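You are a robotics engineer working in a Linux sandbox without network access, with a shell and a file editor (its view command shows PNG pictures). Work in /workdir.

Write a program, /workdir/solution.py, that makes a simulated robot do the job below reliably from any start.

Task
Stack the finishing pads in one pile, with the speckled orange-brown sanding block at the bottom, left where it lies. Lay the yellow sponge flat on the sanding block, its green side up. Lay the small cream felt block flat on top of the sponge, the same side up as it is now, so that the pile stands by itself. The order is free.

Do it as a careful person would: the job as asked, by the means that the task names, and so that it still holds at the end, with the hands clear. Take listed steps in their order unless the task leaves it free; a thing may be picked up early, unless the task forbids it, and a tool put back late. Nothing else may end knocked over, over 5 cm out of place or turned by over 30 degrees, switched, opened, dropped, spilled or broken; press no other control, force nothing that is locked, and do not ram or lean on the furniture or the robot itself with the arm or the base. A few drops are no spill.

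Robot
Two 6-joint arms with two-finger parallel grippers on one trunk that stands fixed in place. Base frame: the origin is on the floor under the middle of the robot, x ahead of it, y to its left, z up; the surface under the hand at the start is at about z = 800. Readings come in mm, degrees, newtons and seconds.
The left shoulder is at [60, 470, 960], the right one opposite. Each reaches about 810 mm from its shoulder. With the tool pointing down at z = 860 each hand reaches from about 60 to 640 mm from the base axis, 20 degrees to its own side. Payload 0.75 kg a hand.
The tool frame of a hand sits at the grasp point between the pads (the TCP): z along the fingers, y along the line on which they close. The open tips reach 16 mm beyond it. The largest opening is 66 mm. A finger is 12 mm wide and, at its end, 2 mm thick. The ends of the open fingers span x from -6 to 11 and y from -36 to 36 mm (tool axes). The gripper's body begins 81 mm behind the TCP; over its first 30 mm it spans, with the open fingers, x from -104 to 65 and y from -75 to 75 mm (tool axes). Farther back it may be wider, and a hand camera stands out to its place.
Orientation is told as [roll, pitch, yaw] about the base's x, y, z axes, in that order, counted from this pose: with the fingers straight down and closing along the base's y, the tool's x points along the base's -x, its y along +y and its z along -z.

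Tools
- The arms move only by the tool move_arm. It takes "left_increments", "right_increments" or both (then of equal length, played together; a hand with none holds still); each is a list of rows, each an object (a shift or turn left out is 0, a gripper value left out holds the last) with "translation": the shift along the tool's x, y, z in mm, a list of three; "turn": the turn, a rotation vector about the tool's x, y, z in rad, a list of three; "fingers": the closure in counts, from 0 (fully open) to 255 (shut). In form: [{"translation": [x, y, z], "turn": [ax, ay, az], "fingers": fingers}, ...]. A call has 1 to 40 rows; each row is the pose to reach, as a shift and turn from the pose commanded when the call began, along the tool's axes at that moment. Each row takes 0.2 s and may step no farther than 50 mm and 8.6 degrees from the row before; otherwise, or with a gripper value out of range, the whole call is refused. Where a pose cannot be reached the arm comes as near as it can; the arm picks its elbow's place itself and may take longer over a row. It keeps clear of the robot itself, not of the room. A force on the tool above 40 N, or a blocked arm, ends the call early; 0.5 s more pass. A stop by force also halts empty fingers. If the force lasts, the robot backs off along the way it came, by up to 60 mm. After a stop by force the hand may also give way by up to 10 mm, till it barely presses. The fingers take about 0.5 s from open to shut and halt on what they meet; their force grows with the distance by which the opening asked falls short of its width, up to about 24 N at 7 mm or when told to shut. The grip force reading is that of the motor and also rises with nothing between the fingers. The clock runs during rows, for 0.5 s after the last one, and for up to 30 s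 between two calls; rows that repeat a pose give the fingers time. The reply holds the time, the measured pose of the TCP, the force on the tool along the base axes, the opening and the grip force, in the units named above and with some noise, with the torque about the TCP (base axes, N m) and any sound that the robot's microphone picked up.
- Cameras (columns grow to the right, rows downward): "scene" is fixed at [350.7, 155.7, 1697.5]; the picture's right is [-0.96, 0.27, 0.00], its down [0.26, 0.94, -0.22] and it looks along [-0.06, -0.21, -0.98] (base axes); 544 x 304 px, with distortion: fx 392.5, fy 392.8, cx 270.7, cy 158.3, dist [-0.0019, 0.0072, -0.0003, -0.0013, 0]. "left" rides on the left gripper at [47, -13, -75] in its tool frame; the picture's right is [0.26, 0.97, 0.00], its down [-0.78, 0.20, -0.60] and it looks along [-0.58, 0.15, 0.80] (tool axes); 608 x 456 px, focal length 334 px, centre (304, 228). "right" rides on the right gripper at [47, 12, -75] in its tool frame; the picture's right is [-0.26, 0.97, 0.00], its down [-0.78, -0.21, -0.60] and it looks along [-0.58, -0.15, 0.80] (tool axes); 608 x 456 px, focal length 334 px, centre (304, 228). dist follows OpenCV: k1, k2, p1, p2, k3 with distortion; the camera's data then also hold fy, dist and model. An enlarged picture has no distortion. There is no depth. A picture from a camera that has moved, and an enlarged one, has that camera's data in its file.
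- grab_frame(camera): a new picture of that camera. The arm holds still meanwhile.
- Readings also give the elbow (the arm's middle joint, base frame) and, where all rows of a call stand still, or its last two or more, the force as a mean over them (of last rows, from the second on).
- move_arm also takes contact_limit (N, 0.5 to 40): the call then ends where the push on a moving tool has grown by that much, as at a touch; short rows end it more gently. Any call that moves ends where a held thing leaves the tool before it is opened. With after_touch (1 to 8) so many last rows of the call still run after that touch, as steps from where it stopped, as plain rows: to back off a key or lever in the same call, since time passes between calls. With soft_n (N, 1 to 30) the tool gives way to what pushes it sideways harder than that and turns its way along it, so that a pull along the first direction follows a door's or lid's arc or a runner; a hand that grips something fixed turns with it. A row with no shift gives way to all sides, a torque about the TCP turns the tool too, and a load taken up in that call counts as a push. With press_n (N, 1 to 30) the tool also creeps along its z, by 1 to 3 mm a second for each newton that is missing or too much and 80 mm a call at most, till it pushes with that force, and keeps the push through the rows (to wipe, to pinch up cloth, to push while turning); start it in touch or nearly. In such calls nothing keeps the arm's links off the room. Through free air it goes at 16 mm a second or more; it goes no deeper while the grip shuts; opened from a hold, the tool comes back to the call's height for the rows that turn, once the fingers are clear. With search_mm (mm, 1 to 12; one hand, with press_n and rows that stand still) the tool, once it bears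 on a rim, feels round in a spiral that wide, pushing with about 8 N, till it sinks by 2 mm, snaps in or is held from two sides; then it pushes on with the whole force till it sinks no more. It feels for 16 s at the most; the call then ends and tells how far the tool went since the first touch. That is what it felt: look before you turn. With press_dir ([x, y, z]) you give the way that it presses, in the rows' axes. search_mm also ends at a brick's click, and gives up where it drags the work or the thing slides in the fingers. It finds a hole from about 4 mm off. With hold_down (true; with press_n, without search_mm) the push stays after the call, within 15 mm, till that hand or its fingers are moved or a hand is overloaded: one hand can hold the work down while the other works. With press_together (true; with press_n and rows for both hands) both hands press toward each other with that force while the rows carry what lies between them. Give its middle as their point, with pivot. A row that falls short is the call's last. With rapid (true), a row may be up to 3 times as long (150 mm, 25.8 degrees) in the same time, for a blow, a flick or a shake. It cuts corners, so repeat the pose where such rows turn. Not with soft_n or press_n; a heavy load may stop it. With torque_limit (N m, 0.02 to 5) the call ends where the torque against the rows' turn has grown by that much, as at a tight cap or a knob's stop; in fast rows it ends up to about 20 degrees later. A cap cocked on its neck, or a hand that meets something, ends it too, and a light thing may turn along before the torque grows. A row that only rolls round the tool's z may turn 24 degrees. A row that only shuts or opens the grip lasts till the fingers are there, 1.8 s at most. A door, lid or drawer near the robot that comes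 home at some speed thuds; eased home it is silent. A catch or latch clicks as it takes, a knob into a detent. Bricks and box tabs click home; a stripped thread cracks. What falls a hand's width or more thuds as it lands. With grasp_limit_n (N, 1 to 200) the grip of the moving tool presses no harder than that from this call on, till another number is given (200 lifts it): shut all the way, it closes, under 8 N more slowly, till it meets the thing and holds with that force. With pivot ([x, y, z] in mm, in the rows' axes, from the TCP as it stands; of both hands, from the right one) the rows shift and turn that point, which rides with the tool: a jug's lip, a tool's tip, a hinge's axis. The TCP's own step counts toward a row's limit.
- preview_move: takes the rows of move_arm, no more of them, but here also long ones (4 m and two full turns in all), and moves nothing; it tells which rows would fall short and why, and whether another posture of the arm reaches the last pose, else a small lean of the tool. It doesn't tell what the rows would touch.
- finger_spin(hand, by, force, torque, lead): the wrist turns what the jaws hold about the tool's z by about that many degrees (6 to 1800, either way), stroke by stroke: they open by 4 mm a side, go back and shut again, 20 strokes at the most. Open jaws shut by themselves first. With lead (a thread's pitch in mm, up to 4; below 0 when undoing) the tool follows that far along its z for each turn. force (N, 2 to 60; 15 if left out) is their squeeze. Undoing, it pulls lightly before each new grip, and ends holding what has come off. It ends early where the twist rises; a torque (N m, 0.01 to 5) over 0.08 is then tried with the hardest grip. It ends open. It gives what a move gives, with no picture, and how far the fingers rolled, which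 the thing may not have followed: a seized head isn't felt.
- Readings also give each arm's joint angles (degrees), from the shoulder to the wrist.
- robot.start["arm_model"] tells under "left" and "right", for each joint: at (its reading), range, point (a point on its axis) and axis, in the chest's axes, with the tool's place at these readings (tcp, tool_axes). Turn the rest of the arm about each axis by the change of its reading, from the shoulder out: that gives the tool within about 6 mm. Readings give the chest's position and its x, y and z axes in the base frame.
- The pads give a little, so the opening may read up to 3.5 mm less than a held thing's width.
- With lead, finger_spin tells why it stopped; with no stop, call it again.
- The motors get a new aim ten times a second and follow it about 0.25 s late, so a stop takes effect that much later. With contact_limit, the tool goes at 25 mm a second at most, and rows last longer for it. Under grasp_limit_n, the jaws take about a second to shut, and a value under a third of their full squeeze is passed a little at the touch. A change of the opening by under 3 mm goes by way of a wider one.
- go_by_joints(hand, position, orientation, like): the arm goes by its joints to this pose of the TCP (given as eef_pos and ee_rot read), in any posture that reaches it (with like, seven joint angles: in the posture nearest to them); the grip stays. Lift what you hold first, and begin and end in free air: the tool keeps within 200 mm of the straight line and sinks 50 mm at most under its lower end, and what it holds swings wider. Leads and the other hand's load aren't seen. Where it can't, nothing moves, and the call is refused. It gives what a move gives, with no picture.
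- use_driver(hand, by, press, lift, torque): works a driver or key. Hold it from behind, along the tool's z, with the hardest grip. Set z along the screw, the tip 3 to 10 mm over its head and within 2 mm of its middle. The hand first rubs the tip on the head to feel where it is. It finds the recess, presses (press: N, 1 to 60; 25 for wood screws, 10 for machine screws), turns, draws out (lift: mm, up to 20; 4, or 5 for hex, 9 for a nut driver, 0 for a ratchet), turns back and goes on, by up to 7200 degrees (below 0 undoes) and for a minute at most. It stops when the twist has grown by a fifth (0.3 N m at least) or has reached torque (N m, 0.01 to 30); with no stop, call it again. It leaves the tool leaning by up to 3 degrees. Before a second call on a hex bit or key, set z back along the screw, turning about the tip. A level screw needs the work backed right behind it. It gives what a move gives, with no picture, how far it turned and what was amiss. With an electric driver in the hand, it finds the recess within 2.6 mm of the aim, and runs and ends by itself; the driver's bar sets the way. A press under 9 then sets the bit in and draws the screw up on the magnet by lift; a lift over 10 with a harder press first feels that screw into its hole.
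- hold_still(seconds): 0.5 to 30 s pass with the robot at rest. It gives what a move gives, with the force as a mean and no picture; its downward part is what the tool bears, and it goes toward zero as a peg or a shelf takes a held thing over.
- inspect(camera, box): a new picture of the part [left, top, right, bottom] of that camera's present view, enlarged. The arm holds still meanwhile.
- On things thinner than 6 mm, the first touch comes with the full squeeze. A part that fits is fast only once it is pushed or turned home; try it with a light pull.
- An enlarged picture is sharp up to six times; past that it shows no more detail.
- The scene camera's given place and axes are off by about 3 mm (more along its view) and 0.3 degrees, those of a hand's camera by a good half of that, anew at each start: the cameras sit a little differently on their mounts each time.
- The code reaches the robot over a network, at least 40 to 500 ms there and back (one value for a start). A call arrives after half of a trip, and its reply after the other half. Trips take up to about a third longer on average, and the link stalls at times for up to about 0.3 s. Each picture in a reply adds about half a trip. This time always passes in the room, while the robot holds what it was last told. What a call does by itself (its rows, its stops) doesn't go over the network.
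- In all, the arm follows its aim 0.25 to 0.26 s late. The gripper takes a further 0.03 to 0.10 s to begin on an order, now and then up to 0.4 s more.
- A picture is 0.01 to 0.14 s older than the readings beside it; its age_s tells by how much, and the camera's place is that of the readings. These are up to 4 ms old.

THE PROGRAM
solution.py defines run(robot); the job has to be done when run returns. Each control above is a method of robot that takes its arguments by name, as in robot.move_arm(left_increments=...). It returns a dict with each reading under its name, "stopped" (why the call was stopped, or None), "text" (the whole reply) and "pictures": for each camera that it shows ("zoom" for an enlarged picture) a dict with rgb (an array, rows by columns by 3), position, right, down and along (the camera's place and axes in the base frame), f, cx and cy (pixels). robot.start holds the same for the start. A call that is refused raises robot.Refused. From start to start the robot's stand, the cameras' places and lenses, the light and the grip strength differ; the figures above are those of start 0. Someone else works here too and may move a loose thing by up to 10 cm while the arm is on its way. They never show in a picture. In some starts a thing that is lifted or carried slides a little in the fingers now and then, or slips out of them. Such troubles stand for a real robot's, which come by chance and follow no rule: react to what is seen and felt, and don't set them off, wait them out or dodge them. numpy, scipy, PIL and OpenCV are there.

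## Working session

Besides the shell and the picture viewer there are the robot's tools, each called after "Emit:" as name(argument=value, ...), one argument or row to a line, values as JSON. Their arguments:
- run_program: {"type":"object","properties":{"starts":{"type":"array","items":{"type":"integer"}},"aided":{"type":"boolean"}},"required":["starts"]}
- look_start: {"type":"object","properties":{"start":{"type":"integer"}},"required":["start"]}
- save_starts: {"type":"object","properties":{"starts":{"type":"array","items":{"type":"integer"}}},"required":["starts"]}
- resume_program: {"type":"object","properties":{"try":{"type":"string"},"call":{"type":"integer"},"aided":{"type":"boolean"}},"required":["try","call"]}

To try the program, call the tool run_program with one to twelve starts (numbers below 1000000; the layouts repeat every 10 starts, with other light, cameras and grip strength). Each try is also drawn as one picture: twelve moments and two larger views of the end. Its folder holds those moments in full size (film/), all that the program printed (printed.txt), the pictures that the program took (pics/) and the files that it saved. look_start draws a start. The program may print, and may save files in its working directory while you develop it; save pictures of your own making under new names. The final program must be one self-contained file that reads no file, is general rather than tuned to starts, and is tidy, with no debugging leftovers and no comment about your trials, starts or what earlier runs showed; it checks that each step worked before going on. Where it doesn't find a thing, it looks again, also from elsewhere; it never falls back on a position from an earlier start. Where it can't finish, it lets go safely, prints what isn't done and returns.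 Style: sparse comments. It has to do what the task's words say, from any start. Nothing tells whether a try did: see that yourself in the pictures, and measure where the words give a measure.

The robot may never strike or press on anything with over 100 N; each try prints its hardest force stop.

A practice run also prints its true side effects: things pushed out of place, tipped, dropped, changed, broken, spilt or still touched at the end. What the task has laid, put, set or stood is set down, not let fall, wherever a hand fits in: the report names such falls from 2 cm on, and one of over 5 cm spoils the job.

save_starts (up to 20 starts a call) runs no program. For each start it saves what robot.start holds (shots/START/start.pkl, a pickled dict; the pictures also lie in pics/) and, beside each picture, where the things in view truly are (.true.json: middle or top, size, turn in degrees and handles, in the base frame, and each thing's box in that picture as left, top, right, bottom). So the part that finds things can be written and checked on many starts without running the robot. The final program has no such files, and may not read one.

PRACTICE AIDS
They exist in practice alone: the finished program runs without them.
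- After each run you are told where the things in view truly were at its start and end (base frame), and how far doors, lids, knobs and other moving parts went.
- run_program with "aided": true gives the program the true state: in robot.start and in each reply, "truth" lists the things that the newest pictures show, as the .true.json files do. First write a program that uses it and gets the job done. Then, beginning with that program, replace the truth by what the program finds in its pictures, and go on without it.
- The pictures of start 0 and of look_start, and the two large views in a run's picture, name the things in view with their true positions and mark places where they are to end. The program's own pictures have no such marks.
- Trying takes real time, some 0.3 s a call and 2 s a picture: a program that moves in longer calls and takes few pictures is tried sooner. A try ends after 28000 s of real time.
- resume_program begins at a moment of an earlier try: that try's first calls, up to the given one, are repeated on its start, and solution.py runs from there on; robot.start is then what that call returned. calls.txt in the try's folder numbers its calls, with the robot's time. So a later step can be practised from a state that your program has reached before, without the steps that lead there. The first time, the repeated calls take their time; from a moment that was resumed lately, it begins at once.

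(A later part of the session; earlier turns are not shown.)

```bash
cd /workdir && cat my/mk.sh && my/mk.sh final && wc solution.py && cat solution.py | head -420
```

```text
#!/bin/sh
cd /workdir
cat my/p1.py my/p2.py my/p3.py > my/sol.py
if [ "$1" = final ]; then cp my/sol.py solution.py; else cat my/sol.py my/dev.py $1 > solution.py; fi
python3 -m py_compile solution.py
python3 -c "import runpy; runpy.run_path(\"solution.py\")" && echo built
built
  949  5407 43150 solution.py
"""Stack the sponge on the sanding block and the felt block on the sponge.

Lengths are in mm and poses are 4x4 matrices in the base frame. A pad's frame
sits at its centre, with x along its length and z up.
"""
import itertools

import cv2
import numpy as np
from numpy.linalg import inv, norm
from scipy.spatial.transform import Rotation

TABLE = 800.0
OPENING = 66.0


# ---------------------------------------------------------------- geometry

def turn(vector):
    return cv2.Rodrigues(np.array(vector, float))[0]


def rotvec(R):
    return Rotation.from_matrix(R[:3, :3]).as_rotvec()


def orthonormal(R):
    return turn(rotvec(np.array(R)))


def pose(R=np.eye(3), p=(0, 0, 0)):
    T = np.eye(4)
    T[:3, :3], T[:3, 3] = R, p
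    return T


def flat(x=0, y=0, z=0, yaw=0):
    return pose(turn([0, 0, yaw]), (x, y, z))


def apply(T, points):
    return np.asarray(points, float) @ T[:3, :3].T + T[:3, 3]


def yaw_of(T):
    return np.arctan2(T[1, 0], T[0, 0])


def tilt_of(T):
    return np.degrees(np.arccos(np.clip(T[2, 2], -1, 1)))


def levelled(T):
    return flat(*T[:3, 3], yaw_of(T))


def facing(T, other):
    """The same pad pose, taken from the end that matches the other pose."""
    return T if T[:3, 0] @ other[:3, 0] >= 0 else T @ flat(yaw=np.pi)


def near(A, B, mm, degrees):
    D = inv(A) @ facing(B, A)
    return norm(D[:3, 3]) < mm and np.degrees(norm(rotvec(D))) < degrees


def between(A, B, mm, degrees):
    """Poses on the straight way from A to B, at most mm and degrees apart."""
    w, d = rotvec(B @ inv(A)), B[:3, 3] - A[:3, 3]
    n = int(max(norm(d) / mm, np.degrees(norm(w)) / degrees)) + 1
    return [pose(turn(w * k / n) @ A[:3, :3], A[:3, 3] + d * k / n) for k in range(1, n + 1)]


def ramp(value, zero, one):
    return np.clip((value - zero) / (one - zero), 0, 1)


def rounded_box(length, width, low, high, corner, edge):
    points = []
    for z, up in ((high - edge, 1), (low + edge, -1)):
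        for b in np.radians([0, 30, 60, 90]):
            r = corner - edge + edge * np.cos(b)
            for quarter, (sx, sy) in enumerate(((1, 1), (-1, 1), (-1, -1), (1, -1))):
                for a in np.radians(90 * quarter + np.arange(0, 91, 30)):
                    points.append((sx * (length / 2 - corner) + r * np.cos(a),
                                   sy * (width / 2 - corner) + r * np.sin(a),
                                   z + up * edge * np.sin(b)))
    return np.array(points)


class Pad:
    """A pad's size, and the upper layer whose outline shows in its colour."""

    def __init__(self, name, colour, size, layer, corner, edge):
        self.name, self.colour = name, colour
        self.length, self.width, self.height = size
        top = self.height / 2
        self.layer = rounded_box(self.length, self.width, top - layer, top, corner, edge)
        self.body = rounded_box(self.length, self.width, -top, top, corner, edge)
        grid = np.mgrid[-.4:.41:.1, -.4:.41:.1].reshape(2, -1).T
        self.face = np.c_[grid * size[:2], np.full(len(grid), top)]

    def distance(self, place, points, axes=3):
        """How far outside the pad the points lie; with axes=2, as seen from above."""
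        half = np.array([self.length, self.width, self.height]) / 2
        return (abs(apply(inv(place), points)) - half)[..., :axes].max(-1)

    def overlaps(self, place, other, other_place, margin=0):
        return other.distance(other_place, apply(place, self.face * 1.25), 2).min() < margin


BLOCK = Pad('sanding block', 'cork', (110, 62, 30), 26, 3, 3)
SPONGE = Pad('sponge', 'green', (96, 66, 32), 7, 7, 2)
FELT = Pad('felt block', 'cream', (70, 50, 22), 8, 4, 4)
PILE = (BLOCK, SPONGE, FELT)


# ------------------------------------------------------------------ vision

def sample(image, uv):
    uv = np.atleast_3d(uv.T).T.astype(np.float32)
    return cv2.remap(image, uv[..., 0], uv[..., 1], cv2.INTER_LINEAR).squeeze()


class View:
    """A picture with its camera model, colour maps and a mask of usable pixels."""

    def __init__(self, picture):
        self.rgb = picture['rgb']
        axes = np.array([picture['right'], picture['down'], picture['along']]).T
        self.pose = pose(orthonormal(axes), picture['position'])
        self.focal = np.array([picture['f'], picture.get('fy', picture['f'])])
        self.centre = np.array([picture['cx'], picture['cy']]) - .5
        self.dist = picture.get('dist')

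        log = np.log(cv2.GaussianBlur(self.rgb.astype(np.float32), (0, 0), .8) + 8)
        light = log.mean(2)
        red, blue = log[..., 0] - log[..., 1], log[..., 2] - log[..., 1]
        grey = (light > np.log(90)) & (light < np.log(235)) & (abs(red) < .22) & (abs(blue) < .28)
        if grey.mean() < .02:
            grey[:] = True
        self.light, red, blue = (m - np.median(m[grey]) for m in (light, red, blue))
        warm = red - blue
        white = np.exp(self.light - (red + blue) / 3 + np.minimum(0, np.minimum(red, blue)))
        pale = ramp(self.light, -.25, 0) * ramp(abs(warm + .07), .24, .17) * ramp(abs(red), .2, .1)
        self.contrast = {'green': ramp(-red, 0, .5), 'cork': ramp(warm, 0, .4), 'cream': white / .4}
        self.likeness = {
            'green': ramp(-red, .15, .3) * ramp(-blue, .02, .12),
            'cork': ramp(warm, .12, .22) * ramp(red, .55, .4) * ramp(blue, -.7, -.55),
            'cream': np.maximum(pale, ramp(np.float32(self.rgb.min(2)), 235, 250))}
        self.bare = (abs(self.light) < .3) & (abs(warm) < .15) & (abs(red) < .1)
        self.free = np.ones(light.shape, np.float32)

    def project(self, points):
        q = apply(inv(self.pose), points)
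        xy = q[..., :2] / np.maximum(q[..., 2:], 5)
        if self.dist is not None:
            k1, k2, p1, p2, k3 = self.dist
            x, y = xy[..., 0], xy[..., 1]
            r = np.minimum(x * x + y * y, 2)
            gain = 1 + r * (k1 + r * (k2 + r * k3))
            xy = np.stack([x * gain + 2 * p1 * x * y + p2 * (r + 2 * x * x),
                           y * gain + p1 * (r + 2 * y * y) + 2 * p2 * x * y], -1)
        return xy * self.focal + self.centre

    def share(self, image, points):
        return sample(image.astype(np.float32), self.project(points)).mean()

    def hide(self, points, margin):
        hull = cv2.convexHull(np.round(self.project(points)).astype(np.int32))
        cv2.fillConvexPoly(self.free, hull, 0)
        cv2.polylines(self.free, [hull], True, 0, 2 * margin)

    def hide_dark(self):
        """Mask large dark things such as the arms, but not the small shadows beside the pads."""
        dark = (self.light < -.5) & (self.contrast['green'] < .3)
        dark = cv2.morphologyEx(dark.astype(np.uint8), cv2.MORPH_OPEN, np.ones((5, 5)))
        _, labels, stats, _ = cv2.connectedComponentsWithStats(dark)
        dark[stats[labels, cv2.CC_STAT_AREA] < 1200] = 0
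        self.free[cv2.dilate(dark, np.ones((5, 5))) > 0] = 0


def outline(view, T, shape, count=140):
    """Evenly spread points of the shape's silhouette, with outward normals in the picture."""
    uv = view.project(apply(T, shape))
    ring = cv2.convexHull(uv.astype(np.float32), returnPoints=False).ravel()
    ring = np.r_[ring, ring[0]]
    sides = np.diff(uv[ring], axis=0)
    lengths = np.hypot(*sides.T) + 1e-9
    run_up = np.r_[0, np.cumsum(lengths)]
    at = (np.arange(count) + .5) * run_up[-1] / count
    k = np.searchsorted(run_up, at) - 1
    part = ((at - run_up[k]) / lengths[k])[:, None]
    along = sides[k] / lengths[k, None]
    return shape[ring[k]] * (1 - part) + shape[ring[k + 1]] * part, along[:, ::-1] * [1, -1]


def edges(view, image, uv, normals, reach, rising=False):
    """Offset and strength of the steepest fall along each normal, and whether the point is in sight.

    With rising, a rise counts too, unless it starts on the sponge's green.
    """
    steps = np.arange(-reach - 2, reach + 2.1, .5)
    lines = uv[:, None] + steps[:, None] * normals[:, None]
    across = normals[:, None, ::-1] * [-1, 1]
    profile = np.mean([sample(image, lines + k * across) for k in range(-2, 3)], 0)
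    free = sample(view.free, lines) > .99
    free, steps = free[:, :-6] & free[:, 6:], steps[3:-3]
    fall = np.where(free, profile[:, :-6] - profile[:, 6:], 0)
    if rising:
        fall = np.maximum(fall, -fall * (sample(view.contrast['green'], lines[:, :-6]) < .25))
    i = np.arange(len(uv))
    k = np.argmax(fall[:, 1:-1] * np.exp(-.5 * (steps[1:-1] / reach) ** 2), 1) + 1
    a, b, c = fall[i, k - 1], fall[i, k], fall[i, k + 1]
    offset = steps[k] + .5 * np.clip(.5 * (a - c) / np.minimum(a - 2 * b + c, -1e-6), -1, 1)
    return offset, b * (free[i, k - 1] & free[i, k + 1]), free[:, len(steps) // 2]


class Fit:
    """A pad's pose, drawn from a guess onto its outline in a view.

    slack holds the spread of the guess: shifts in mm, then turns in degrees, in the pad's axes.
    """

    def __init__(self, view, pad, guess, slack, reaches, rising=False, whole=False):
        prior = (np.array(slack) * np.repeat([1, np.pi / 180], 3)) ** -2.
        probes = np.repeat([.05, .001], 3)

        def moved(x):
            return guess @ pose(turn(x[3:]), x[:3])

        def misfit(x):
            return ((view.project(apply(moved(x), points)) - found) * normals).sum(1)

        x = np.zeros(6)
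        for reach in reaches:
            points, normals = outline(view, moved(x), pad.body if whole else pad.layer)
            uv = view.project(apply(moved(x), points))
            offset, strength, in_sight = edges(view, view.contrast[pad.colour], uv, normals, reach, rising)
            found, trust = uv + offset[:, None] * normals, ramp(strength, .06, .26)
            for n in range(1, 5):
                r = misfit(x)
                J = np.stack([(misfit(x + e) - r) / e.sum() for e in np.diag(probes)], 1)
                w = trust / (1 + (r / max(.8, reach / 2 / n)) ** 2) / 4
                x = x - np.linalg.solve(J.T @ (J * w[:, None]) + np.diag(prior), J.T @ (w * r) + prior * x)
        self.pose = moved(x)
        self.seen = in_sight.mean()
        self.match = trust[abs(misfit(x)) < 1.8].sum() / max(in_sight.sum(), 1)
        face = view.project(apply(self.pose, pad.face))
        free = sample(view.free, face)
        self.colour = (sample(view.likeness[pad.colour], face) * free).sum() / max(free.sum(), 1)


def candidates(view, pad, z, count=3, cell=3.5):
    """The likeliest flat poses of a pad centred at height z, by a search over the work area."""
    xs, ys = np.arange(200, 740, cell), np.arange(-500, 500, cell)
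    uv = view.project(np.stack(np.meshgrid(xs, ys, z + pad.height / 2, indexing='ij'), -1)[:, :, 0])
    free, contrast, likeness = (sample(m, uv) for m in
                                (view.free, view.contrast[pad.colour], view.likeness[pad.colour]))
    layers = np.dstack([contrast * free, likeness * free, free])

    def means(region):
        sums = cv2.filter2D(layers, -1, np.float32(region / region.sum()), borderType=cv2.BORDER_CONSTANT)
        seen = np.maximum(sums[..., 2], .01)
        return sums[..., 0] / seen, sums[..., 1] / seen, seen

    half = int((np.hypot(pad.length, pad.width) / 2 + 12) / cell)
    a, b = np.mgrid[-half:half + 1, -half:half + 1] * cell
    yaws, scores = np.radians(np.arange(0, 180, 10)), []
    for yaw in yaws:
        u, v = a * np.cos(yaw) + b * np.sin(yaw), b * np.cos(yaw) - a * np.sin(yaw)
        du, dv = abs(u) - pad.length / 2, abs(v) - pad.width / 2
        steps, weights = [], []
        for side, out in (((dv < 0) & (u > 0), du), ((dv < 0) & (u < 0), du),
                          ((du < 0) & (v > 0), dv), ((du < 0) & (v < 0), dv)):
            inner, outer = means(side & (abs(out + 7) < 5)), means(side & (abs(out - 7) < 5))
            steps.append(np.clip(inner[0] - outer[0], -1, 1))
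            weights.append(ramp(np.minimum(inner[2], outer[2]), .1, .5))
        steps, weights = np.array(steps), np.array(weights)
        overall = (steps * weights).sum(0) / (weights.sum(0) + .5)
        weakest = np.where(weights > .5, steps, overall).min(0)
        _, alike, seen = means((du < -2) & (dv < -2))
        scores.append((overall + weakest) / 2 * alike ** 2 * ramp(seen, .15, .5))
    best, which, poses = np.max(scores, 0), np.argmax(scores, 0), []
    for _ in range(count):
        i, j = np.unravel_index(best.argmax(), best.shape)
        if best[i, j] < .1:
            break
        poses.append((best[i, j], flat(xs[i], ys[j], z, yaws[which[i, j]])))
        cv2.circle(best, (int(j), int(i)), int(pad.width / 2 / cell), 0, -1)
    return poses


def search(view, pad, z, slack, reaches):
    """Fits of the pad anywhere in the view, the most convincing first."""
    rated = []
    for score, guess in candidates(view, pad, z):
        fit = Fit(view, pad, guess, slack, reaches)
        if fit.match > .55 and fit.colour > .6 and fit.seen > .25:
            rated.append((score * fit.match * fit.colour * fit.seen ** .5, fit))
    return [fit for _, fit in sorted(rated, key=lambda pair: -pair[0])]


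# -------------------------------------------------------------------- arms

def tool(x, z, lean):
    """Tool pose in a pad's frame: fingertips at (x, 0, z), pointing down and toward +x by lean degrees.

    Held this way round, the hand's camera looks straight down between the fingers.
    """
    R = turn([0, -np.radians(lean), 0]) @ np.diag([1., -1, -1])
    return pose(R, [x, 0, z] - R @ (-1.2, 0, 15.5))


def finger(side, width):
    """Corners of a finger's silhouette in the tool frame, from its root round the tip and back."""
    corners = np.array([(15.7, 17.5, -20), (8.4, 2.7, 15.4), (8.4, 0, 15.4), (-1.2, 0, 15.5), (-13.8, 3.5, -20)])
    return (corners + (0, width / 2, 0)) * (1, side, 1)


def mount_shift(view, width):
    """The camera's offset from its stated place, seen from the fingers' edges; the view is in the tool frame."""
    part = np.linspace(.15, .85, 10)[:, None]
    points, along = [], []
    for side, k in itertools.product((1, -1), (0, 2, 3)):
        a, b = finger(side, width)[k:k + 2]
        points.append(a + part * (b - a))
        along.append(np.tile(side * (b - a), (len(part), 1)))
    points, along, shift = np.vstack(points), np.vstack(along), np.zeros(3)
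    for reach in (24, 16, 10, 6, 4, 3):
        uv = view.project(points - shift)
        normals = (view.project(points - shift + .01 * along) - uv)[:, ::-1] * [-1, 1]
        normals /= norm(normals, axis=1, keepdims=True)
        offset, strength, _ = edges(view, -view.light, uv, normals, reach)
        J = np.stack([((view.project(points - shift - e) - uv) * normals).sum(1) / .1 for e in .1 * np.eye(3)], 1)
        change = np.zeros(3)
        for n in range(1, 6):
            r = J @ change - offset
            w = (strength > .25) / (1 + (r / max(.7, reach / n ** 2)) ** 2)
            change = np.linalg.solve(J.T @ (J * w[:, None]) + np.eye(3), J.T @ (w * offset) - shift)
        shift += change
    return shift, np.mean((abs(r) < 1) & (strength > .25))


class Stopped(Exception):
    """A move ended early, or a check failed."""


class Arm:
    JOINTS = [0, 1, 3, 4, 5, 6]
    WRIST = (0, 0, -200)

    def __init__(self, robot, hand):
        self.robot, self.hand = robot, hand
        self.side = 1 if hand == 'left' else -1
        start = robot.start
        model = start['arm_model'][hand]
        chest = pose(orthonormal(start['chest axes']).T, start['chest position'])
        axes = np.array(model['axis'])[self.JOINTS] @ chest[:3, :3].T
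        self.axes = axes / norm(axes, axis=1, keepdims=True)
        self.points = apply(chest, np.array(model['point'])[self.JOINTS])
        self.home_angles = np.radians(model['at'])[self.JOINTS]
        self.home = chest @ pose(orthonormal(model['tool_axes']).T, model['tcp'])
        self.limits = np.radians(model['range'])[self.JOINTS].T
        self.shoulder = self.points[1]

        self.update(start)
        self.command = self.read
        self.way, self.bias = np.zeros(6), np.zeros(6)
        self.unreached = []
        self.twist = np.eye(4)  # from the tool's orientation as read to the true one
        self.mount = inv(self.read) @ View(start['pictures'][hand]).pose
        self.shift, self.shift_quality = np.zeros(3), .3

    @property
    def now(self):
        return self.read @ self.twist

    def update(self, reply):
        R = Rotation.from_euler('xyz', reply[self.hand + '_ee_rot'], degrees=True).as_matrix()
        self.read = pose(R @ np.diag([-1., 1, -1]), reply[self.hand + '_eef_pos'])
        self.angles = self.solve(self.read, np.radians(reply[self.hand + '_joint angles'])[self.JOINTS])
        self.width = reply[self.hand + '_width']

    def forward(self, angles):
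        T, axes, points = np.eye(4), [], []
        for axis, point, change in zip(self.axes, self.points, angles - self.home_angles):
            axes.append(T[:3, :3] @ axis)
            points.append(apply(T, point))
            R = turn(axis * change)
            T = T @ pose(R, point - R @ point)
        T = T @ self.home
        return T, np.r_[np.cross(axes, T[:3, 3] - points).T, 200 * np.array(axes).T]

    def solve(self, goal, angles):
        for _ in range(30):
            T, J = self.forward(angles)
            error = np.r_[goal[:3, 3] - T[:3, 3], 200 * rotvec(goal @ inv(T))]
            if norm(error) < .01:
                break
            step = np.linalg.solve(J.T @ J + 30 * np.eye(6), J.T @ error)
            angles = np.clip(angles + step / max(1, abs(step).max() / .4), *self.limits)
        return angles

    def wrist(self, T):
        return apply(T @ self.twist.T, self.WRIST) - self.shoulder

    def heading(self, T):
        x, y, _ = self.wrist(T)
        return np.arctan2(y, x)

    def turnout(self, T):
        """The tool's yaw from the arm's heading; the wrist's roll cannot pass through 0 or 2 pi."""
        T_read = T @ self.twist.T
        return (np.arctan2(T_read[0, 1], -T_read[1, 1]) - self.heading(T)) % (2 * np.pi)

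    def within_reach(self, T, stretch=597):
        x, y, z = self.wrist(T)
        excess = max(0, 1 - np.sqrt(max(stretch ** 2 - z ** 2, 0)) / np.hypot(x, y))
        return flat(-excess * x, -excess * y) @ T
```

```bash
cd /workdir && sed -n 420,949p solution.py
```

```text
        return flat(-excess * x, -excess * y) @ T

    def lag(self, T):
        """How far gravity and friction leave each joint short of its aim, given the way it last turned."""
        out = np.hypot(*self.wrist(T)[:2]) / 500 - 1
        sag = np.array([0, -.65 - 1.7 * out, .1 + .8 * out, 0, -.25, 0])
        friction = np.array([.2, 1.22 + .8 * out, .46, .12, .22, .16])
        return np.radians(sag + self.way * friction) + self.bias

    def send(self, rows, aim):
        try:
            reply = self.robot.move_arm(**{self.hand + '_increments': rows})
        except self.robot.Refused as why:
            raise Stopped(why)
        self.update(reply)
        self.command = aim
        if reply['stopped']:
            self.command = self.read
            raise Stopped(reply['stopped'])
        if not near(aim, self.read, 60, 12):
            self.command = self.forward(self.angles + self.lag(self.now))[0]
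            raise Stopped(f'the {self.hand} arm fell short')

    def go(self, *goals, step=25):
        """Move the tool through the goals. Near full stretch, friction alone can read as a force that stops it."""
        for spare in (2, 1, 0):
            try:
                return self.follow(goals, step)
            except Stopped as why:
                if not (spare and 'force' in str(why) and norm(self.wrist(self.now)) > 565):
                    self.unreached.append(goals[-1])
                    raise

    def follow(self, goals, step):
        """Move along straight lines, at most step mm a row, and come to rest."""
        path = [self.now]
        for goal in goals:
            path += between(path[-1], self.within_reach(goal), step, min(5, .6 * step))
        angles = self.solve(self.read, self.angles)
        mark, aims = angles.copy(), [self.command]
        for T in map(self.within_reach, path[1:]):
            angles = self.solve(T @ self.twist.T, angles)
            moving = abs(angles - mark) > np.radians(.03)
            self.way[moving], mark[moving] = np.sign(angles - mark)[moving], angles[moving]
            aims += between(aims[-1], self.forward(angles + self.lag(T))[0], 45, 8)
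        if not near(self.forward(angles)[0] @ self.twist, path[-1], 10, 8):
            raise Stopped(f'the {self.hand} arm cannot get there')
        aims += aims[-1:] * 2
        for i in range(1, len(aims), 40):
            part = aims[i:i + 40]
            steps = [inv(self.command) @ T for T in part]
            self.send([{'translation': T[:3, 3].tolist(), 'turn': rotvec(T).tolist()} for T in steps], part[-1])
        if not near(path[-1], self.now, 15, 8):
            raise Stopped(f'the {self.hand} arm is blocked')
        self.bias += .6 * np.clip(angles - self.angles, -.015, .015)

    def travel(self, goal):
        """Go through free air, turning the way round that the wrist allows."""
        now = self.now
        swing = self.turnout(goal) + self.heading(goal) - self.turnout(now) - self.heading(now)
        middle = pose(turn([0, 0, swing / 2]) @ now[:3, :3], (now[:3, 3] + goal[:3, 3]) / 2)
        self.go(*([middle] if abs(swing) > 2.5 else []), goal, step=26)

    def slant(self, spot):
        """Look at a spot from above and from the shoulder's side."""
        x, y, _ = spot - self.shoulder
        yaw = np.arctan2(y, x) + (.5 if self.turnout(self.now) < np.pi else -.5)
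        self.travel(self.within_reach(flat(*spot, yaw) @ tool(-55, 100, 42), 575))
        return self.look()

    def park(self):
        rest = flat(280, 350 * self.side, TABLE + 190, -self.side * np.pi / 2) @ tool(0, 0, 20)
        if norm(self.now[:3, 3] - rest[:3, 3]) > 30:
            if self.now[2, 3] < TABLE + 125:
                self.go(flat(z=TABLE + 135 - self.now[2, 3]) @ self.now, step=15)
            self.travel(rest)

    def grip(self, closure):
        self.send([{'fingers': closure}] * 3, self.command)
        return self.width

    def pinch(self, closure):
        """Shut on a pad. On a soft one the jaws may hunt round their aim; then they open and shut afresh."""
        aim = OPENING * (1 - closure / 255)
        for _ in range(5):
            misses = [abs(self.grip(closure) - aim) for _ in range(2)]
            if max(misses) < .85 or min(misses) > 10:
                return
            self.grip(0)
        self.grip(closure)

    def look(self):
        view = View(self.robot.grab_frame(camera=self.hand)['pictures'][self.hand])
        self.read = view.pose @ inv(self.mount)
        if self.width > OPENING - 1 and self.shift_quality < .7:
            view.pose = self.mount
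            shift, quality = mount_shift(view, OPENING)
            if quality > self.shift_quality:
                self.shift, self.shift_quality = shift, quality
        view.pose = self.now @ pose(p=self.shift) @ self.mount
        for side in (1, -1):
            corners = finger(side, self.width)
            roots = corners[[0, 4]] + 1.1 * (corners[[0, 4]] - corners[[1, 3]])
            view.hide(apply(self.now, np.r_[corners, roots]), 4)
        return view

    def level(self, seen, yaw):
        """Learn the orientation error from a pad known to lie flat at this yaw; gives its corrected pose."""
        fix = pose(flat(yaw=yaw)[:3, :3] @ seen[:3, :3].T)
        change = pose(self.now[:3, :3].T @ fix[:3, :3] @ self.now[:3, :3])
        if np.degrees(norm(rotvec(self.twist @ change))) > 12:
            return seen
        relative = inv(self.now) @ seen
        self.twist = pose(orthonormal(self.twist @ change))
        return self.now @ relative


# --------------------------------------------------------------------- job

class Grasp:
    """Fingertips at (x, z) in the pad's frame, reached by coming down lead mm farther out."""

    def __init__(self, lean, x, z, lead, closure, cost):
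        self.lean, self.lead, self.closure, self.cost = lean, lead, closure, cost
        self.hold = tool(x, z, lean)
        self.down = tool(x + lead, z, lean)
        self.clear = tool(x + lead, z + 32, lean)

    def squared(self, held):
        """The pad's pose in the tool frame once the jaws have centred and squared it."""
        D = self.hold @ held
        return inv(self.hold) @ pose(turn(rotvec(D) * (0, 1, 0)), D[:3, 3] * (1, 0, 1))


# The sponge is as wide as the open jaws: they slide on over its rounded far corners and pinch it lightly.
# A hand that leans more reaches farther, but comes nearer to the table.
GRASPS = {SPONGE: [Grasp(lean, 50, -9, 16, 46, cost) for lean, cost in ((28, 0), (33, 2), (40, 20))],
          FELT: [Grasp(lean, x, -5, 0, 255, cost)
                 for lean, x, cost in ((25, 8, 0), (30, 4, 3), (35, 0, 5), (35, -8, 8), (38, -12, 14))]}
GRIPPER = np.array([(x, y, 15) for x in (-1, 8) for y in (-36, 36)] +
                   [(x, y, -20) for x in (-14, 16) for y in (-50, -37, 37, 50)] +
                   [(x, y, -81) for x in (-104, -70, -35) for y in range(-75, 76, 30)])
ENDS = (np.eye(4), flat(yaw=np.pi))
SKEWS = [flat(yaw=np.radians(degrees)) for degrees in (0, -8, 8, -16, 16, -32, 32, -48, 48)]
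CLOSE = (30, 24, 18, 14, 10, 7, 4, 3, 3)
LOOSE = (15, 15, 10, 6, 6, 8)
SUPPORT = {SPONGE: BLOCK, FELT: SPONGE}
# The gripped felt would shove the soft sponge aside, so it is let go just above it.
GAP = {SPONGE: 0, FELT: 8}


def on_top(pad, support, place):
    return place @ flat(z=(support.height + pad.height) / 2)


def beneath(pad, upper, place):
    return place @ flat(z=-(upper.height + pad.height) / 2)


def find_near(view, pad, guess, share=.35):
    """The pad's pose in a hand's view: at the guess, leaning there, or elsewhere; None if it is not seen."""
    fits = [Fit(view, pad, guess, LOOSE, CLOSE)]
    if fits[0].match < .85:
        for tilt in np.radians([(0, 20, 0), (0, -20, 0), (25, 0, 0), (-25, 0, 0)]):
            fits.append(Fit(view, pad, guess @ pose(turn(tilt), (0, 0, 8)), LOOSE, CLOSE))
        fits += search(view, pad, guess[2, 3], LOOSE, CLOSE[2:])
    fits = [fit for fit in fits if fit.match > .6 and fit.match + fit.colour > 1.35 and fit.seen > share
            and -20 < fit.pose[2, 3] - TABLE - pad.height / 2 < 85]
    if fits:
        return facing(max(fits, key=lambda fit: fit.match - tilt_of(fit.pose) / 200).pose, guess)


class Hold:
    """One hand's dealings with a pad, from the approach to the release."""

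    def __init__(self, arm, pad, grasp):
        self.arm, self.pad, self.grasp = arm, pad, grasp
        self.held = inv(grasp.hold)  # the pad's pose in the tool frame

    @property
    def pose(self):
        return self.arm.now @ self.held

    def move(self, *places, step):
        self.arm.go(*(T @ inv(self.held) for T in places), step=step)

    def approach(self, place):
        """Lower the open fingers beside the pad, looking as they go; gives its pose."""
        for stage in (self.grasp.clear, self.grasp.down):
            self.arm.go(place @ stage, step=8)
            fit = Fit(self.arm.look(), self.pad, place, (4, 4, 2, 1, 1, 2), CLOSE[1:], rising=self.pad is FELT)
            if fit.match < .5 or not near(place, fit.pose, 10, 8):
                raise Stopped(f'the {self.pad.name} is not under the fingers')
            place = fit.pose
        return place

    def pick_up(self, place):
        self.move(place, step=3)
        self.held = grasped = self.grasp.squared(inv(self.arm.now) @ place)
        self.arm.pinch(self.grasp.closure)
        self.move(flat(z=22) @ self.pose, step=8)
        self.check()
        if not near(grasped, self.held, 12, 10):
            raise Stopped(f'the {self.pad.name} slips in the fingers')

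    def track(self, view):
        """Follow the pad as it slides in the fingers; false if they have lost it."""
        if self.pad is FELT:
            fit = Fit(view, FELT, self.pose, (6, 1, 3, 1, 4, 1), CLOSE, rising=True)
            holding = abs(self.arm.width - FELT.width) < 7
        else:
            fit = Fit(view, self.pad, self.pose, (6, 2, 3, 1.5, 5, 2), CLOSE)
            holding = fit.match > .6 and fit.colour > .6 and near(self.pose, fit.pose, 25, 30)
        if holding and fit.match > .6:
            self.held = inv(self.arm.now) @ fit.pose
        return holding

    def check(self):
        view = self.arm.look()
        if not self.track(view):
            raise Stopped(f'the {self.pad.name} is not in the fingers')
        return view

    def carry(self, goal, z):
        """Bring the pad over the goal, level and with its centre at height z."""
        self.move(*(flat(*T[:2, 3], z, yaw_of(T)) for T in (self.pose, goal)), step=15)

    def aim(self, target, below):
        """Hover beside the target, where the support shows; gives the target as corrected by that sight."""
        inward = np.sign(apply(inv(target), self.arm.shoulder)[1])
        aside = flat(7, 22 * inward) if self.pad is FELT else flat(-25, 0)
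        self.carry(target @ aside, target[2, 3] + 12)
        view = self.check()
        view.hide(apply(self.pose, self.pad.body), 4)
        fit = Fit(view, SUPPORT[self.pad], below, (5, 5, 1.5, .5, .5, 2), CLOSE[2:])
        if fit.match < .55 or not near(below, fit.pose, 15, 8):
            raise Stopped(f'the {SUPPORT[self.pad].name} has been moved')
        return levelled(fit.pose) @ inv(below) @ target

    def lower(self, target):
        self.move(flat(z=8) @ target, step=6)
        self.check()
        self.move(target, step=3)

    def put_back(self, place):
        if self.track(self.arm.look()):
            self.carry(place, max(self.pose[2, 3], place[2, 3] + 12))
            self.move(flat(z=4) @ place, step=6)

    def release(self):
        self.arm.grip(0)
        ahead = levelled(self.arm.now @ inv(self.grasp.hold))[:2, 0]
        self.arm.go(flat(*self.grasp.lead * ahead, 1) @ self.arm.now, step=4)
        self.arm.go(flat(z=36) @ self.arm.now, step=8)


class Job:
    def __init__(self, robot):
        self.robot = robot
        self.arms = [Arm(robot, 'left'), Arm(robot, 'right')]
        self.places = {}
        self.decoys = {pad: [] for pad in PILE}
        self.checked = False
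        self.scene = None

    def park_all_but(self, busy):
        for arm in self.arms:
            if arm is not busy:
                arm.park()

    # ---- where things are

    def rests_on(self, pad, support, margin):
        if pad not in self.places or support not in self.places:
            return False
        return norm((self.places[pad] - self.places[support])[:2, 3]) < margin

    def overlaps(self, pad, other):
        return other in self.places and pad.overlaps(self.places[pad], other, self.places[other])

    def rule_out(self, pad):
        self.decoys[pad].append(self.places.pop(pad))
        self.checked = False

    def adopt(self, pad, poses):
        """Believe the first of these poses that has not been ruled out."""
        for T in poses:
            if all(norm((T - decoy)[:2, 3]) > 25 for decoy in self.decoys[pad]):
                self.places[pad], self.checked = levelled(T), False
                return True
        return False

    def settle_heights(self, eye):
        """Put each pad at the height of what it lies or leans on, along its line of sight."""
        for k, pad in enumerate(PILE):
            centre, z = self.places[pad][:3, 3], TABLE
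            for lower in PILE[:k]:
                under = self.places[lower]
                if lower.distance(under, centre, 2) < 0:
                    z = max(z, under[2, 3] + lower.height / 2)
                elif pad.overlaps(self.places[pad], lower, under, -8):
                    z = max(z, under[2, 3] + 4)
            ray = centre - eye
            self.places[pad] = flat(*ray * (z + pad.height / 2 - centre[2]) / ray[2]) @ self.places[pad]

    def locate(self, pad, above):
        """Take a pad's place from the scene, unless its known place is covered or still holds."""
        view, old = self.scene, self.places.get(pad)
        z = TABLE + pad.height / 2 if old is None else old[2, 3]
        fits = search(view, pad, z, (6, 6, .3, .3, .3, 6), (4, 3, 2, 2))
        if fits and min(fits[0].match, fits[0].colour, fits[0].seen) > .93:
            fits, self.decoys[pad] = fits[:1], []
        found = [fit.pose for fit in fits
                 if fit.seen > .7 or any(pad.overlaps(fit.pose, upper, self.places[upper], 15) for upper in above)]
        if old is None or (view.share(view.free, apply(old, pad.face)) > .7
                           and not any(near(old, T, 12, 10) for T in found)):
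            self.places.pop(pad, None)
            self.adopt(pad, found)

    def hiding_places(self, pad):
        """Under the next pad of the pile, if this one's colour shows round it."""
        return [beneath(pad, upper, T) for upper, T in self.places.items() if SUPPORT.get(upper) is pad
                and self.scene.share(self.scene.likeness[pad.colour], apply(T, pad.face * 1.5)) > .03]

    def survey(self):
        self.park_all_but(None)
        self.scene = View(self.robot.grab_frame(camera='scene')['pictures']['scene'])
        self.scene.hide_dark()
        above = []
        for pad in PILE[::-1]:
            self.locate(pad, above)
            if pad in self.places:
                self.scene.hide(apply(self.places[pad], pad.body), 1)
                above.append(pad)
        for pad in PILE[::-1]:
            if pad not in self.places and not self.adopt(pad, self.hiding_places(pad)):
                self.sweep(pad)
        self.settle_heights(self.scene.pose[:3, 3])

    def sweep(self, pad):
        """Search the table with the hands' cameras."""
        for x, y in ((450, 250), (480, 60), (560, 330), (450, -250), (480, -60), (560, -330)):
            arm = self.arms[y < 0]
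            self.park_all_but(arm)
            view = arm.slant(np.array([x, y, TABLE + 70]))
            for _, guess in candidates(view, pad, TABLE + pad.height / 2, count=2):
                seen = find_near(arm.slant(guess[:3, 3] + (0, 0, 30)), pad, guess, .8)
                if seen is not None:
                    self.places[pad], self.checked = flat(*seen[:2, 3], guess[2, 3], yaw_of(seen)), False
                    return
        raise Stopped(f'the {pad.name} is not in sight')

    def examine(self, arm, pad, place, lean):
        """Look down on a pad from two heights; gives its pose as this arm measures it."""
        slope = inv(levelled(place)) @ place
        for heights in ((100, 135), (55, 75)):
            for height in heights:
                arm.travel(arm.within_reach(levelled(place) @ slope @ tool(15, height, lean), 575))
                seen = find_near(arm.look(), pad, place)
                if seen is not None:
                    break
            else:
                self.rule_out(pad)
                raise Stopped(f'the {pad.name} is not where it was')
            if tilt_of(seen) > 12:
                place = seen
                continue
            same = near(levelled(place), levelled(seen), 32, 13)
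            place = arm.level(seen, yaw_of(place if same else seen))
            if not same:
                self.places[pad], self.checked = flat(z=self.places[pad][2, 3] - place[2, 3]) @ place, False
                raise Stopped(f'the {pad.name} has been moved')
        return place

    def check_pile(self, first):
        """Measure how the pads lie on one another, from one side or else from the other."""
        pile = PILE[::-1] if self.rests_on(FELT, SPONGE, 40) else PILE[1::-1]
        for arm in sorted(self.arms, key=lambda arm: arm is not first):
            self.park_all_but(arm)
            view = arm.slant(self.places[SPONGE][:3, 3])
            seen, error, slack = {}, np.eye(4), (12, 12, 6, 3, 3, 8)
            for pad in pile:
                guesses = [error @ self.places[pad]] + [beneath(pad, *upper) for upper in list(seen.items())[-1:]]
                fit = max((Fit(view, pad, guess, slack, CLOSE, whole=pad is FELT) for guess in guesses),
                          key=lambda fit: fit.match * fit.seen)
                if fit.match < .55 or fit.seen < .15 or tilt_of(fit.pose) > 12:
                    break
                seen[pad] = facing(fit.pose, guesses[0])
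                error = seen[pad] @ inv(self.places[pad])
                slack = (10, 10, 1.5, 2, 2, 6) if pad is FELT else (10, 10, .5, .5, .5, 6)
                view.hide(apply(fit.pose, pad.body), 3)
            else:
                for pad in pile:
                    D = inv(seen[BLOCK]) @ seen[pad]
                    height = self.places[pad][2, 3] - self.places[BLOCK][2, 3]
                    self.places[pad] = self.places[BLOCK] @ flat(*D[:2, 3], height, yaw_of(D))
                self.checked = True
                return
        self.rule_out(pad)
        raise Stopped(f'the {pad.name} does not lie in the pile')

    # ---- planning

    def crowding(self, pad, poses):
        """How far the gripper comes within 5 mm of the table or the other pads."""
        points = np.vstack([apply(T, GRIPPER) for T in poses])
        gaps = [other.distance(place, points) for other, place in self.places.items() if other is not pad]
        return max(0, 5 - np.min(gaps + [points[:, 2] - TABLE]))

    def ways(self, pad, start, goal, skews=SKEWS):
        """Costed ways to take the pad from start to goal with one hand."""
        for arm, a, b, grasp, skew in itertools.product(self.arms, ENDS, ENDS, GRASPS[pad], skews):
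            source, target = start @ a, goal @ b @ skew
            poses = [source @ grasp.down, target @ grasp.down]
            stretch = max(norm(arm.wrist(flat(z=20) @ T)) for T in poses)
            if stretch > 590:
                continue
            turnouts = np.degrees([arm.turnout(T) for T in poses])
            crowding = self.crowding(pad, poses + [source @ grasp.hold])
            if np.ptp(turnouts) < 150 and abs(turnouts - 180).max() < 172 and crowding < 12:
                backward = max(0, -source[0, 0], -target[0, 0])  # the hand's body would be over the far clutter
                failures = sum(near(T, other, 30, 4) for T in poses for other in arm.unreached)
                cost = (grasp.cost + max(0, stretch - 560) + abs(np.degrees(yaw_of(skew))) + .03 * np.ptp(turnouts)
                        + 10 * crowding + 60 * backward + 100 * failures)
                yield cost, arm, grasp, source, target

    def free_spots(self, pad):
        """Places on the bare table, to either side of the sanding block."""
        x, y, _ = self.places[BLOCK][:3, 3]
        others = [(other, T) for other, T in self.places.items() if other is not pad]
        for dx, dy, yaw in itertools.product((0, -55), (-130, 130, -190, 190, -290, 290), range(0, 180, 30)):
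            spot = flat(x + dx, y + dy, TABLE + pad.height / 2, np.radians(yaw))
            ground = apply(spot, pad.face * (1.6, 1.9, -1))
            ground = ground[pad.distance(self.places[pad], ground, 2) > 10]
            if (len(ground) > 30 and self.scene.share(self.scene.bare, ground) > .9
                    and not any(pad.overlaps(spot, *other, 18) for other in others)):
                yield spot

    def plan(self, pad, to_pile, start):
        """The best way onto the pile, if need be by way of a free spot; or the best way off it."""
        goal = on_top(pad, SUPPORT[pad], self.places[SUPPORT[pad]])
        ways = list(self.ways(pad, start, goal)) if to_pile else []
        direct = bool(ways)
        for spot in () if direct else self.free_spots(pad):
            first = min(self.ways(pad, start, spot, SKEWS[:1]), key=lambda way: way[0], default=None)
            onward = [way[0] for way in self.ways(pad, spot, goal, SKEWS[:5])] if first else []
            if onward or (first and not to_pile):
                ways.append((first[0] + min(onward, default=300), *first[1:]))
        if not ways:
            raise Stopped(f'the {pad.name} is out of reach')
        return *min(ways, key=lambda way: way[0])[1:], direct

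    # ---- the steps

    def transfer(self, pad, to_pile):
        arm, grasp, source, target, to_pile = self.plan(pad, to_pile, self.places[pad])
        self.park_all_but(arm)
        support = SUPPORT[pad]
        mapped = facing(self.places[support], target)
        if to_pile:
            below = self.examine(arm, support, mapped, grasp.lean)
            if tilt_of(below) > 1:
                self.rule_out(support)
                raise Stopped(f'the {support.name} does not lie flat')
        twist_at_pile = arm.twist
        place = self.examine(arm, pad, source, grasp.lean)
        if tilt_of(place) > 1:
            arm, grasp, source, target, to_pile = self.plan(pad, False, place)
            self.park_all_but(arm)
            place = self.examine(arm, pad, source, grasp.lean)

        hold = Hold(arm, pad, grasp)
        place = hold.approach(place)
        try:
            hold.pick_up(place)
            if to_pile:
                arm.twist = twist_at_pile
                hold.lower(hold.aim(flat(z=GAP[pad]) @ below @ inv(mapped) @ target, below))
            else:
                highest = max(T[2, 3] + other.height / 2 for other, T in self.places.items() if other is not pad)
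                hold.carry(target, highest + pad.height / 2 + 16)
                hold.lower(flat(z=4) @ target)
            self.places[pad], self.checked = target, False
        except Stopped:
            hold.put_back(place)
            raise
        finally:
            hold.release()
        if to_pile:
            self.check_pile(arm)

    def next_move(self):
        """The pad to move and whether it goes onto the pile; one that is in the way goes onto the table first."""
        if not self.rests_on(SPONGE, BLOCK, 15):
            if self.overlaps(FELT, SPONGE) or self.overlaps(FELT, BLOCK):
                return FELT, False
            return SPONGE, not self.overlaps(SPONGE, BLOCK)
        if not self.rests_on(FELT, SPONGE, 17):
            return FELT, not self.overlaps(FELT, SPONGE)

    def stack(self):
        troubles = []
        for _ in range(14):
            try:
                self.survey()
                if not self.checked and self.rests_on(SPONGE, BLOCK, 28):
                    self.check_pile(self.arms[int(self.places[SPONGE][1, 3] < 0)])
                if self.next_move():
                    self.transfer(*self.next_move())
                if self.checked and not self.next_move():
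                    break
            except Stopped as why:
                troubles.append(str(why))
                if troubles.count(str(why)) > 4:
                    break
                print(f'Trying again: {why}.')
        self.park_all_but(None)


def run(robot):
    job = Job(robot)
    try:
        job.stack()
    except Stopped as why:
        print(f'Stopped: {why}.')
    undone = [pad for pad in SUPPORT if not (job.checked and job.rests_on(pad, SUPPORT[pad], 17))]
    for pad in undone:
        print(f'Not done: the {pad.name} is not known to lie on the {SUPPORT[pad].name}.')
    if not undone:
        print('The pile stands.')
```

```bash
cd /workdir && awk 'length>120{print FILENAME": "FNR": "length}' solution.py; python3 -m pyflakes solution.py 2>&1 | head; grep -n "#" solution.py; grep -n "open(\|truth\|pickle\|imwrite" solution.py
```

```text
python3.13: No module named pyflakes
17:# ---------------------------------------------------------------- geometry
118:# ------------------------------------------------------------------ vision
304:# -------------------------------------------------------------------- arms
371:        self.twist = np.eye(4)  # from the tool's orientation as read to the true one
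537:# --------------------------------------------------------------------- job
554:# The sponge is as wide as the open jaws: they slide on over its rounded far corners and pinch it lightly.
555:# A hand that leans more reaches farther, but comes nearer to the table.
567:# The gripped felt would shove the soft sponge aside, so it is let go just above it.
597:        self.held = inv(grasp.hold)  # the pad's pose in the tool frame
690:    # ---- where things are
821:    # ---- planning
840:                backward = max(0, -source[0, 0], -target[0, 0])  # the hand's body would be over the far clutter
872:    # ---- the steps
```

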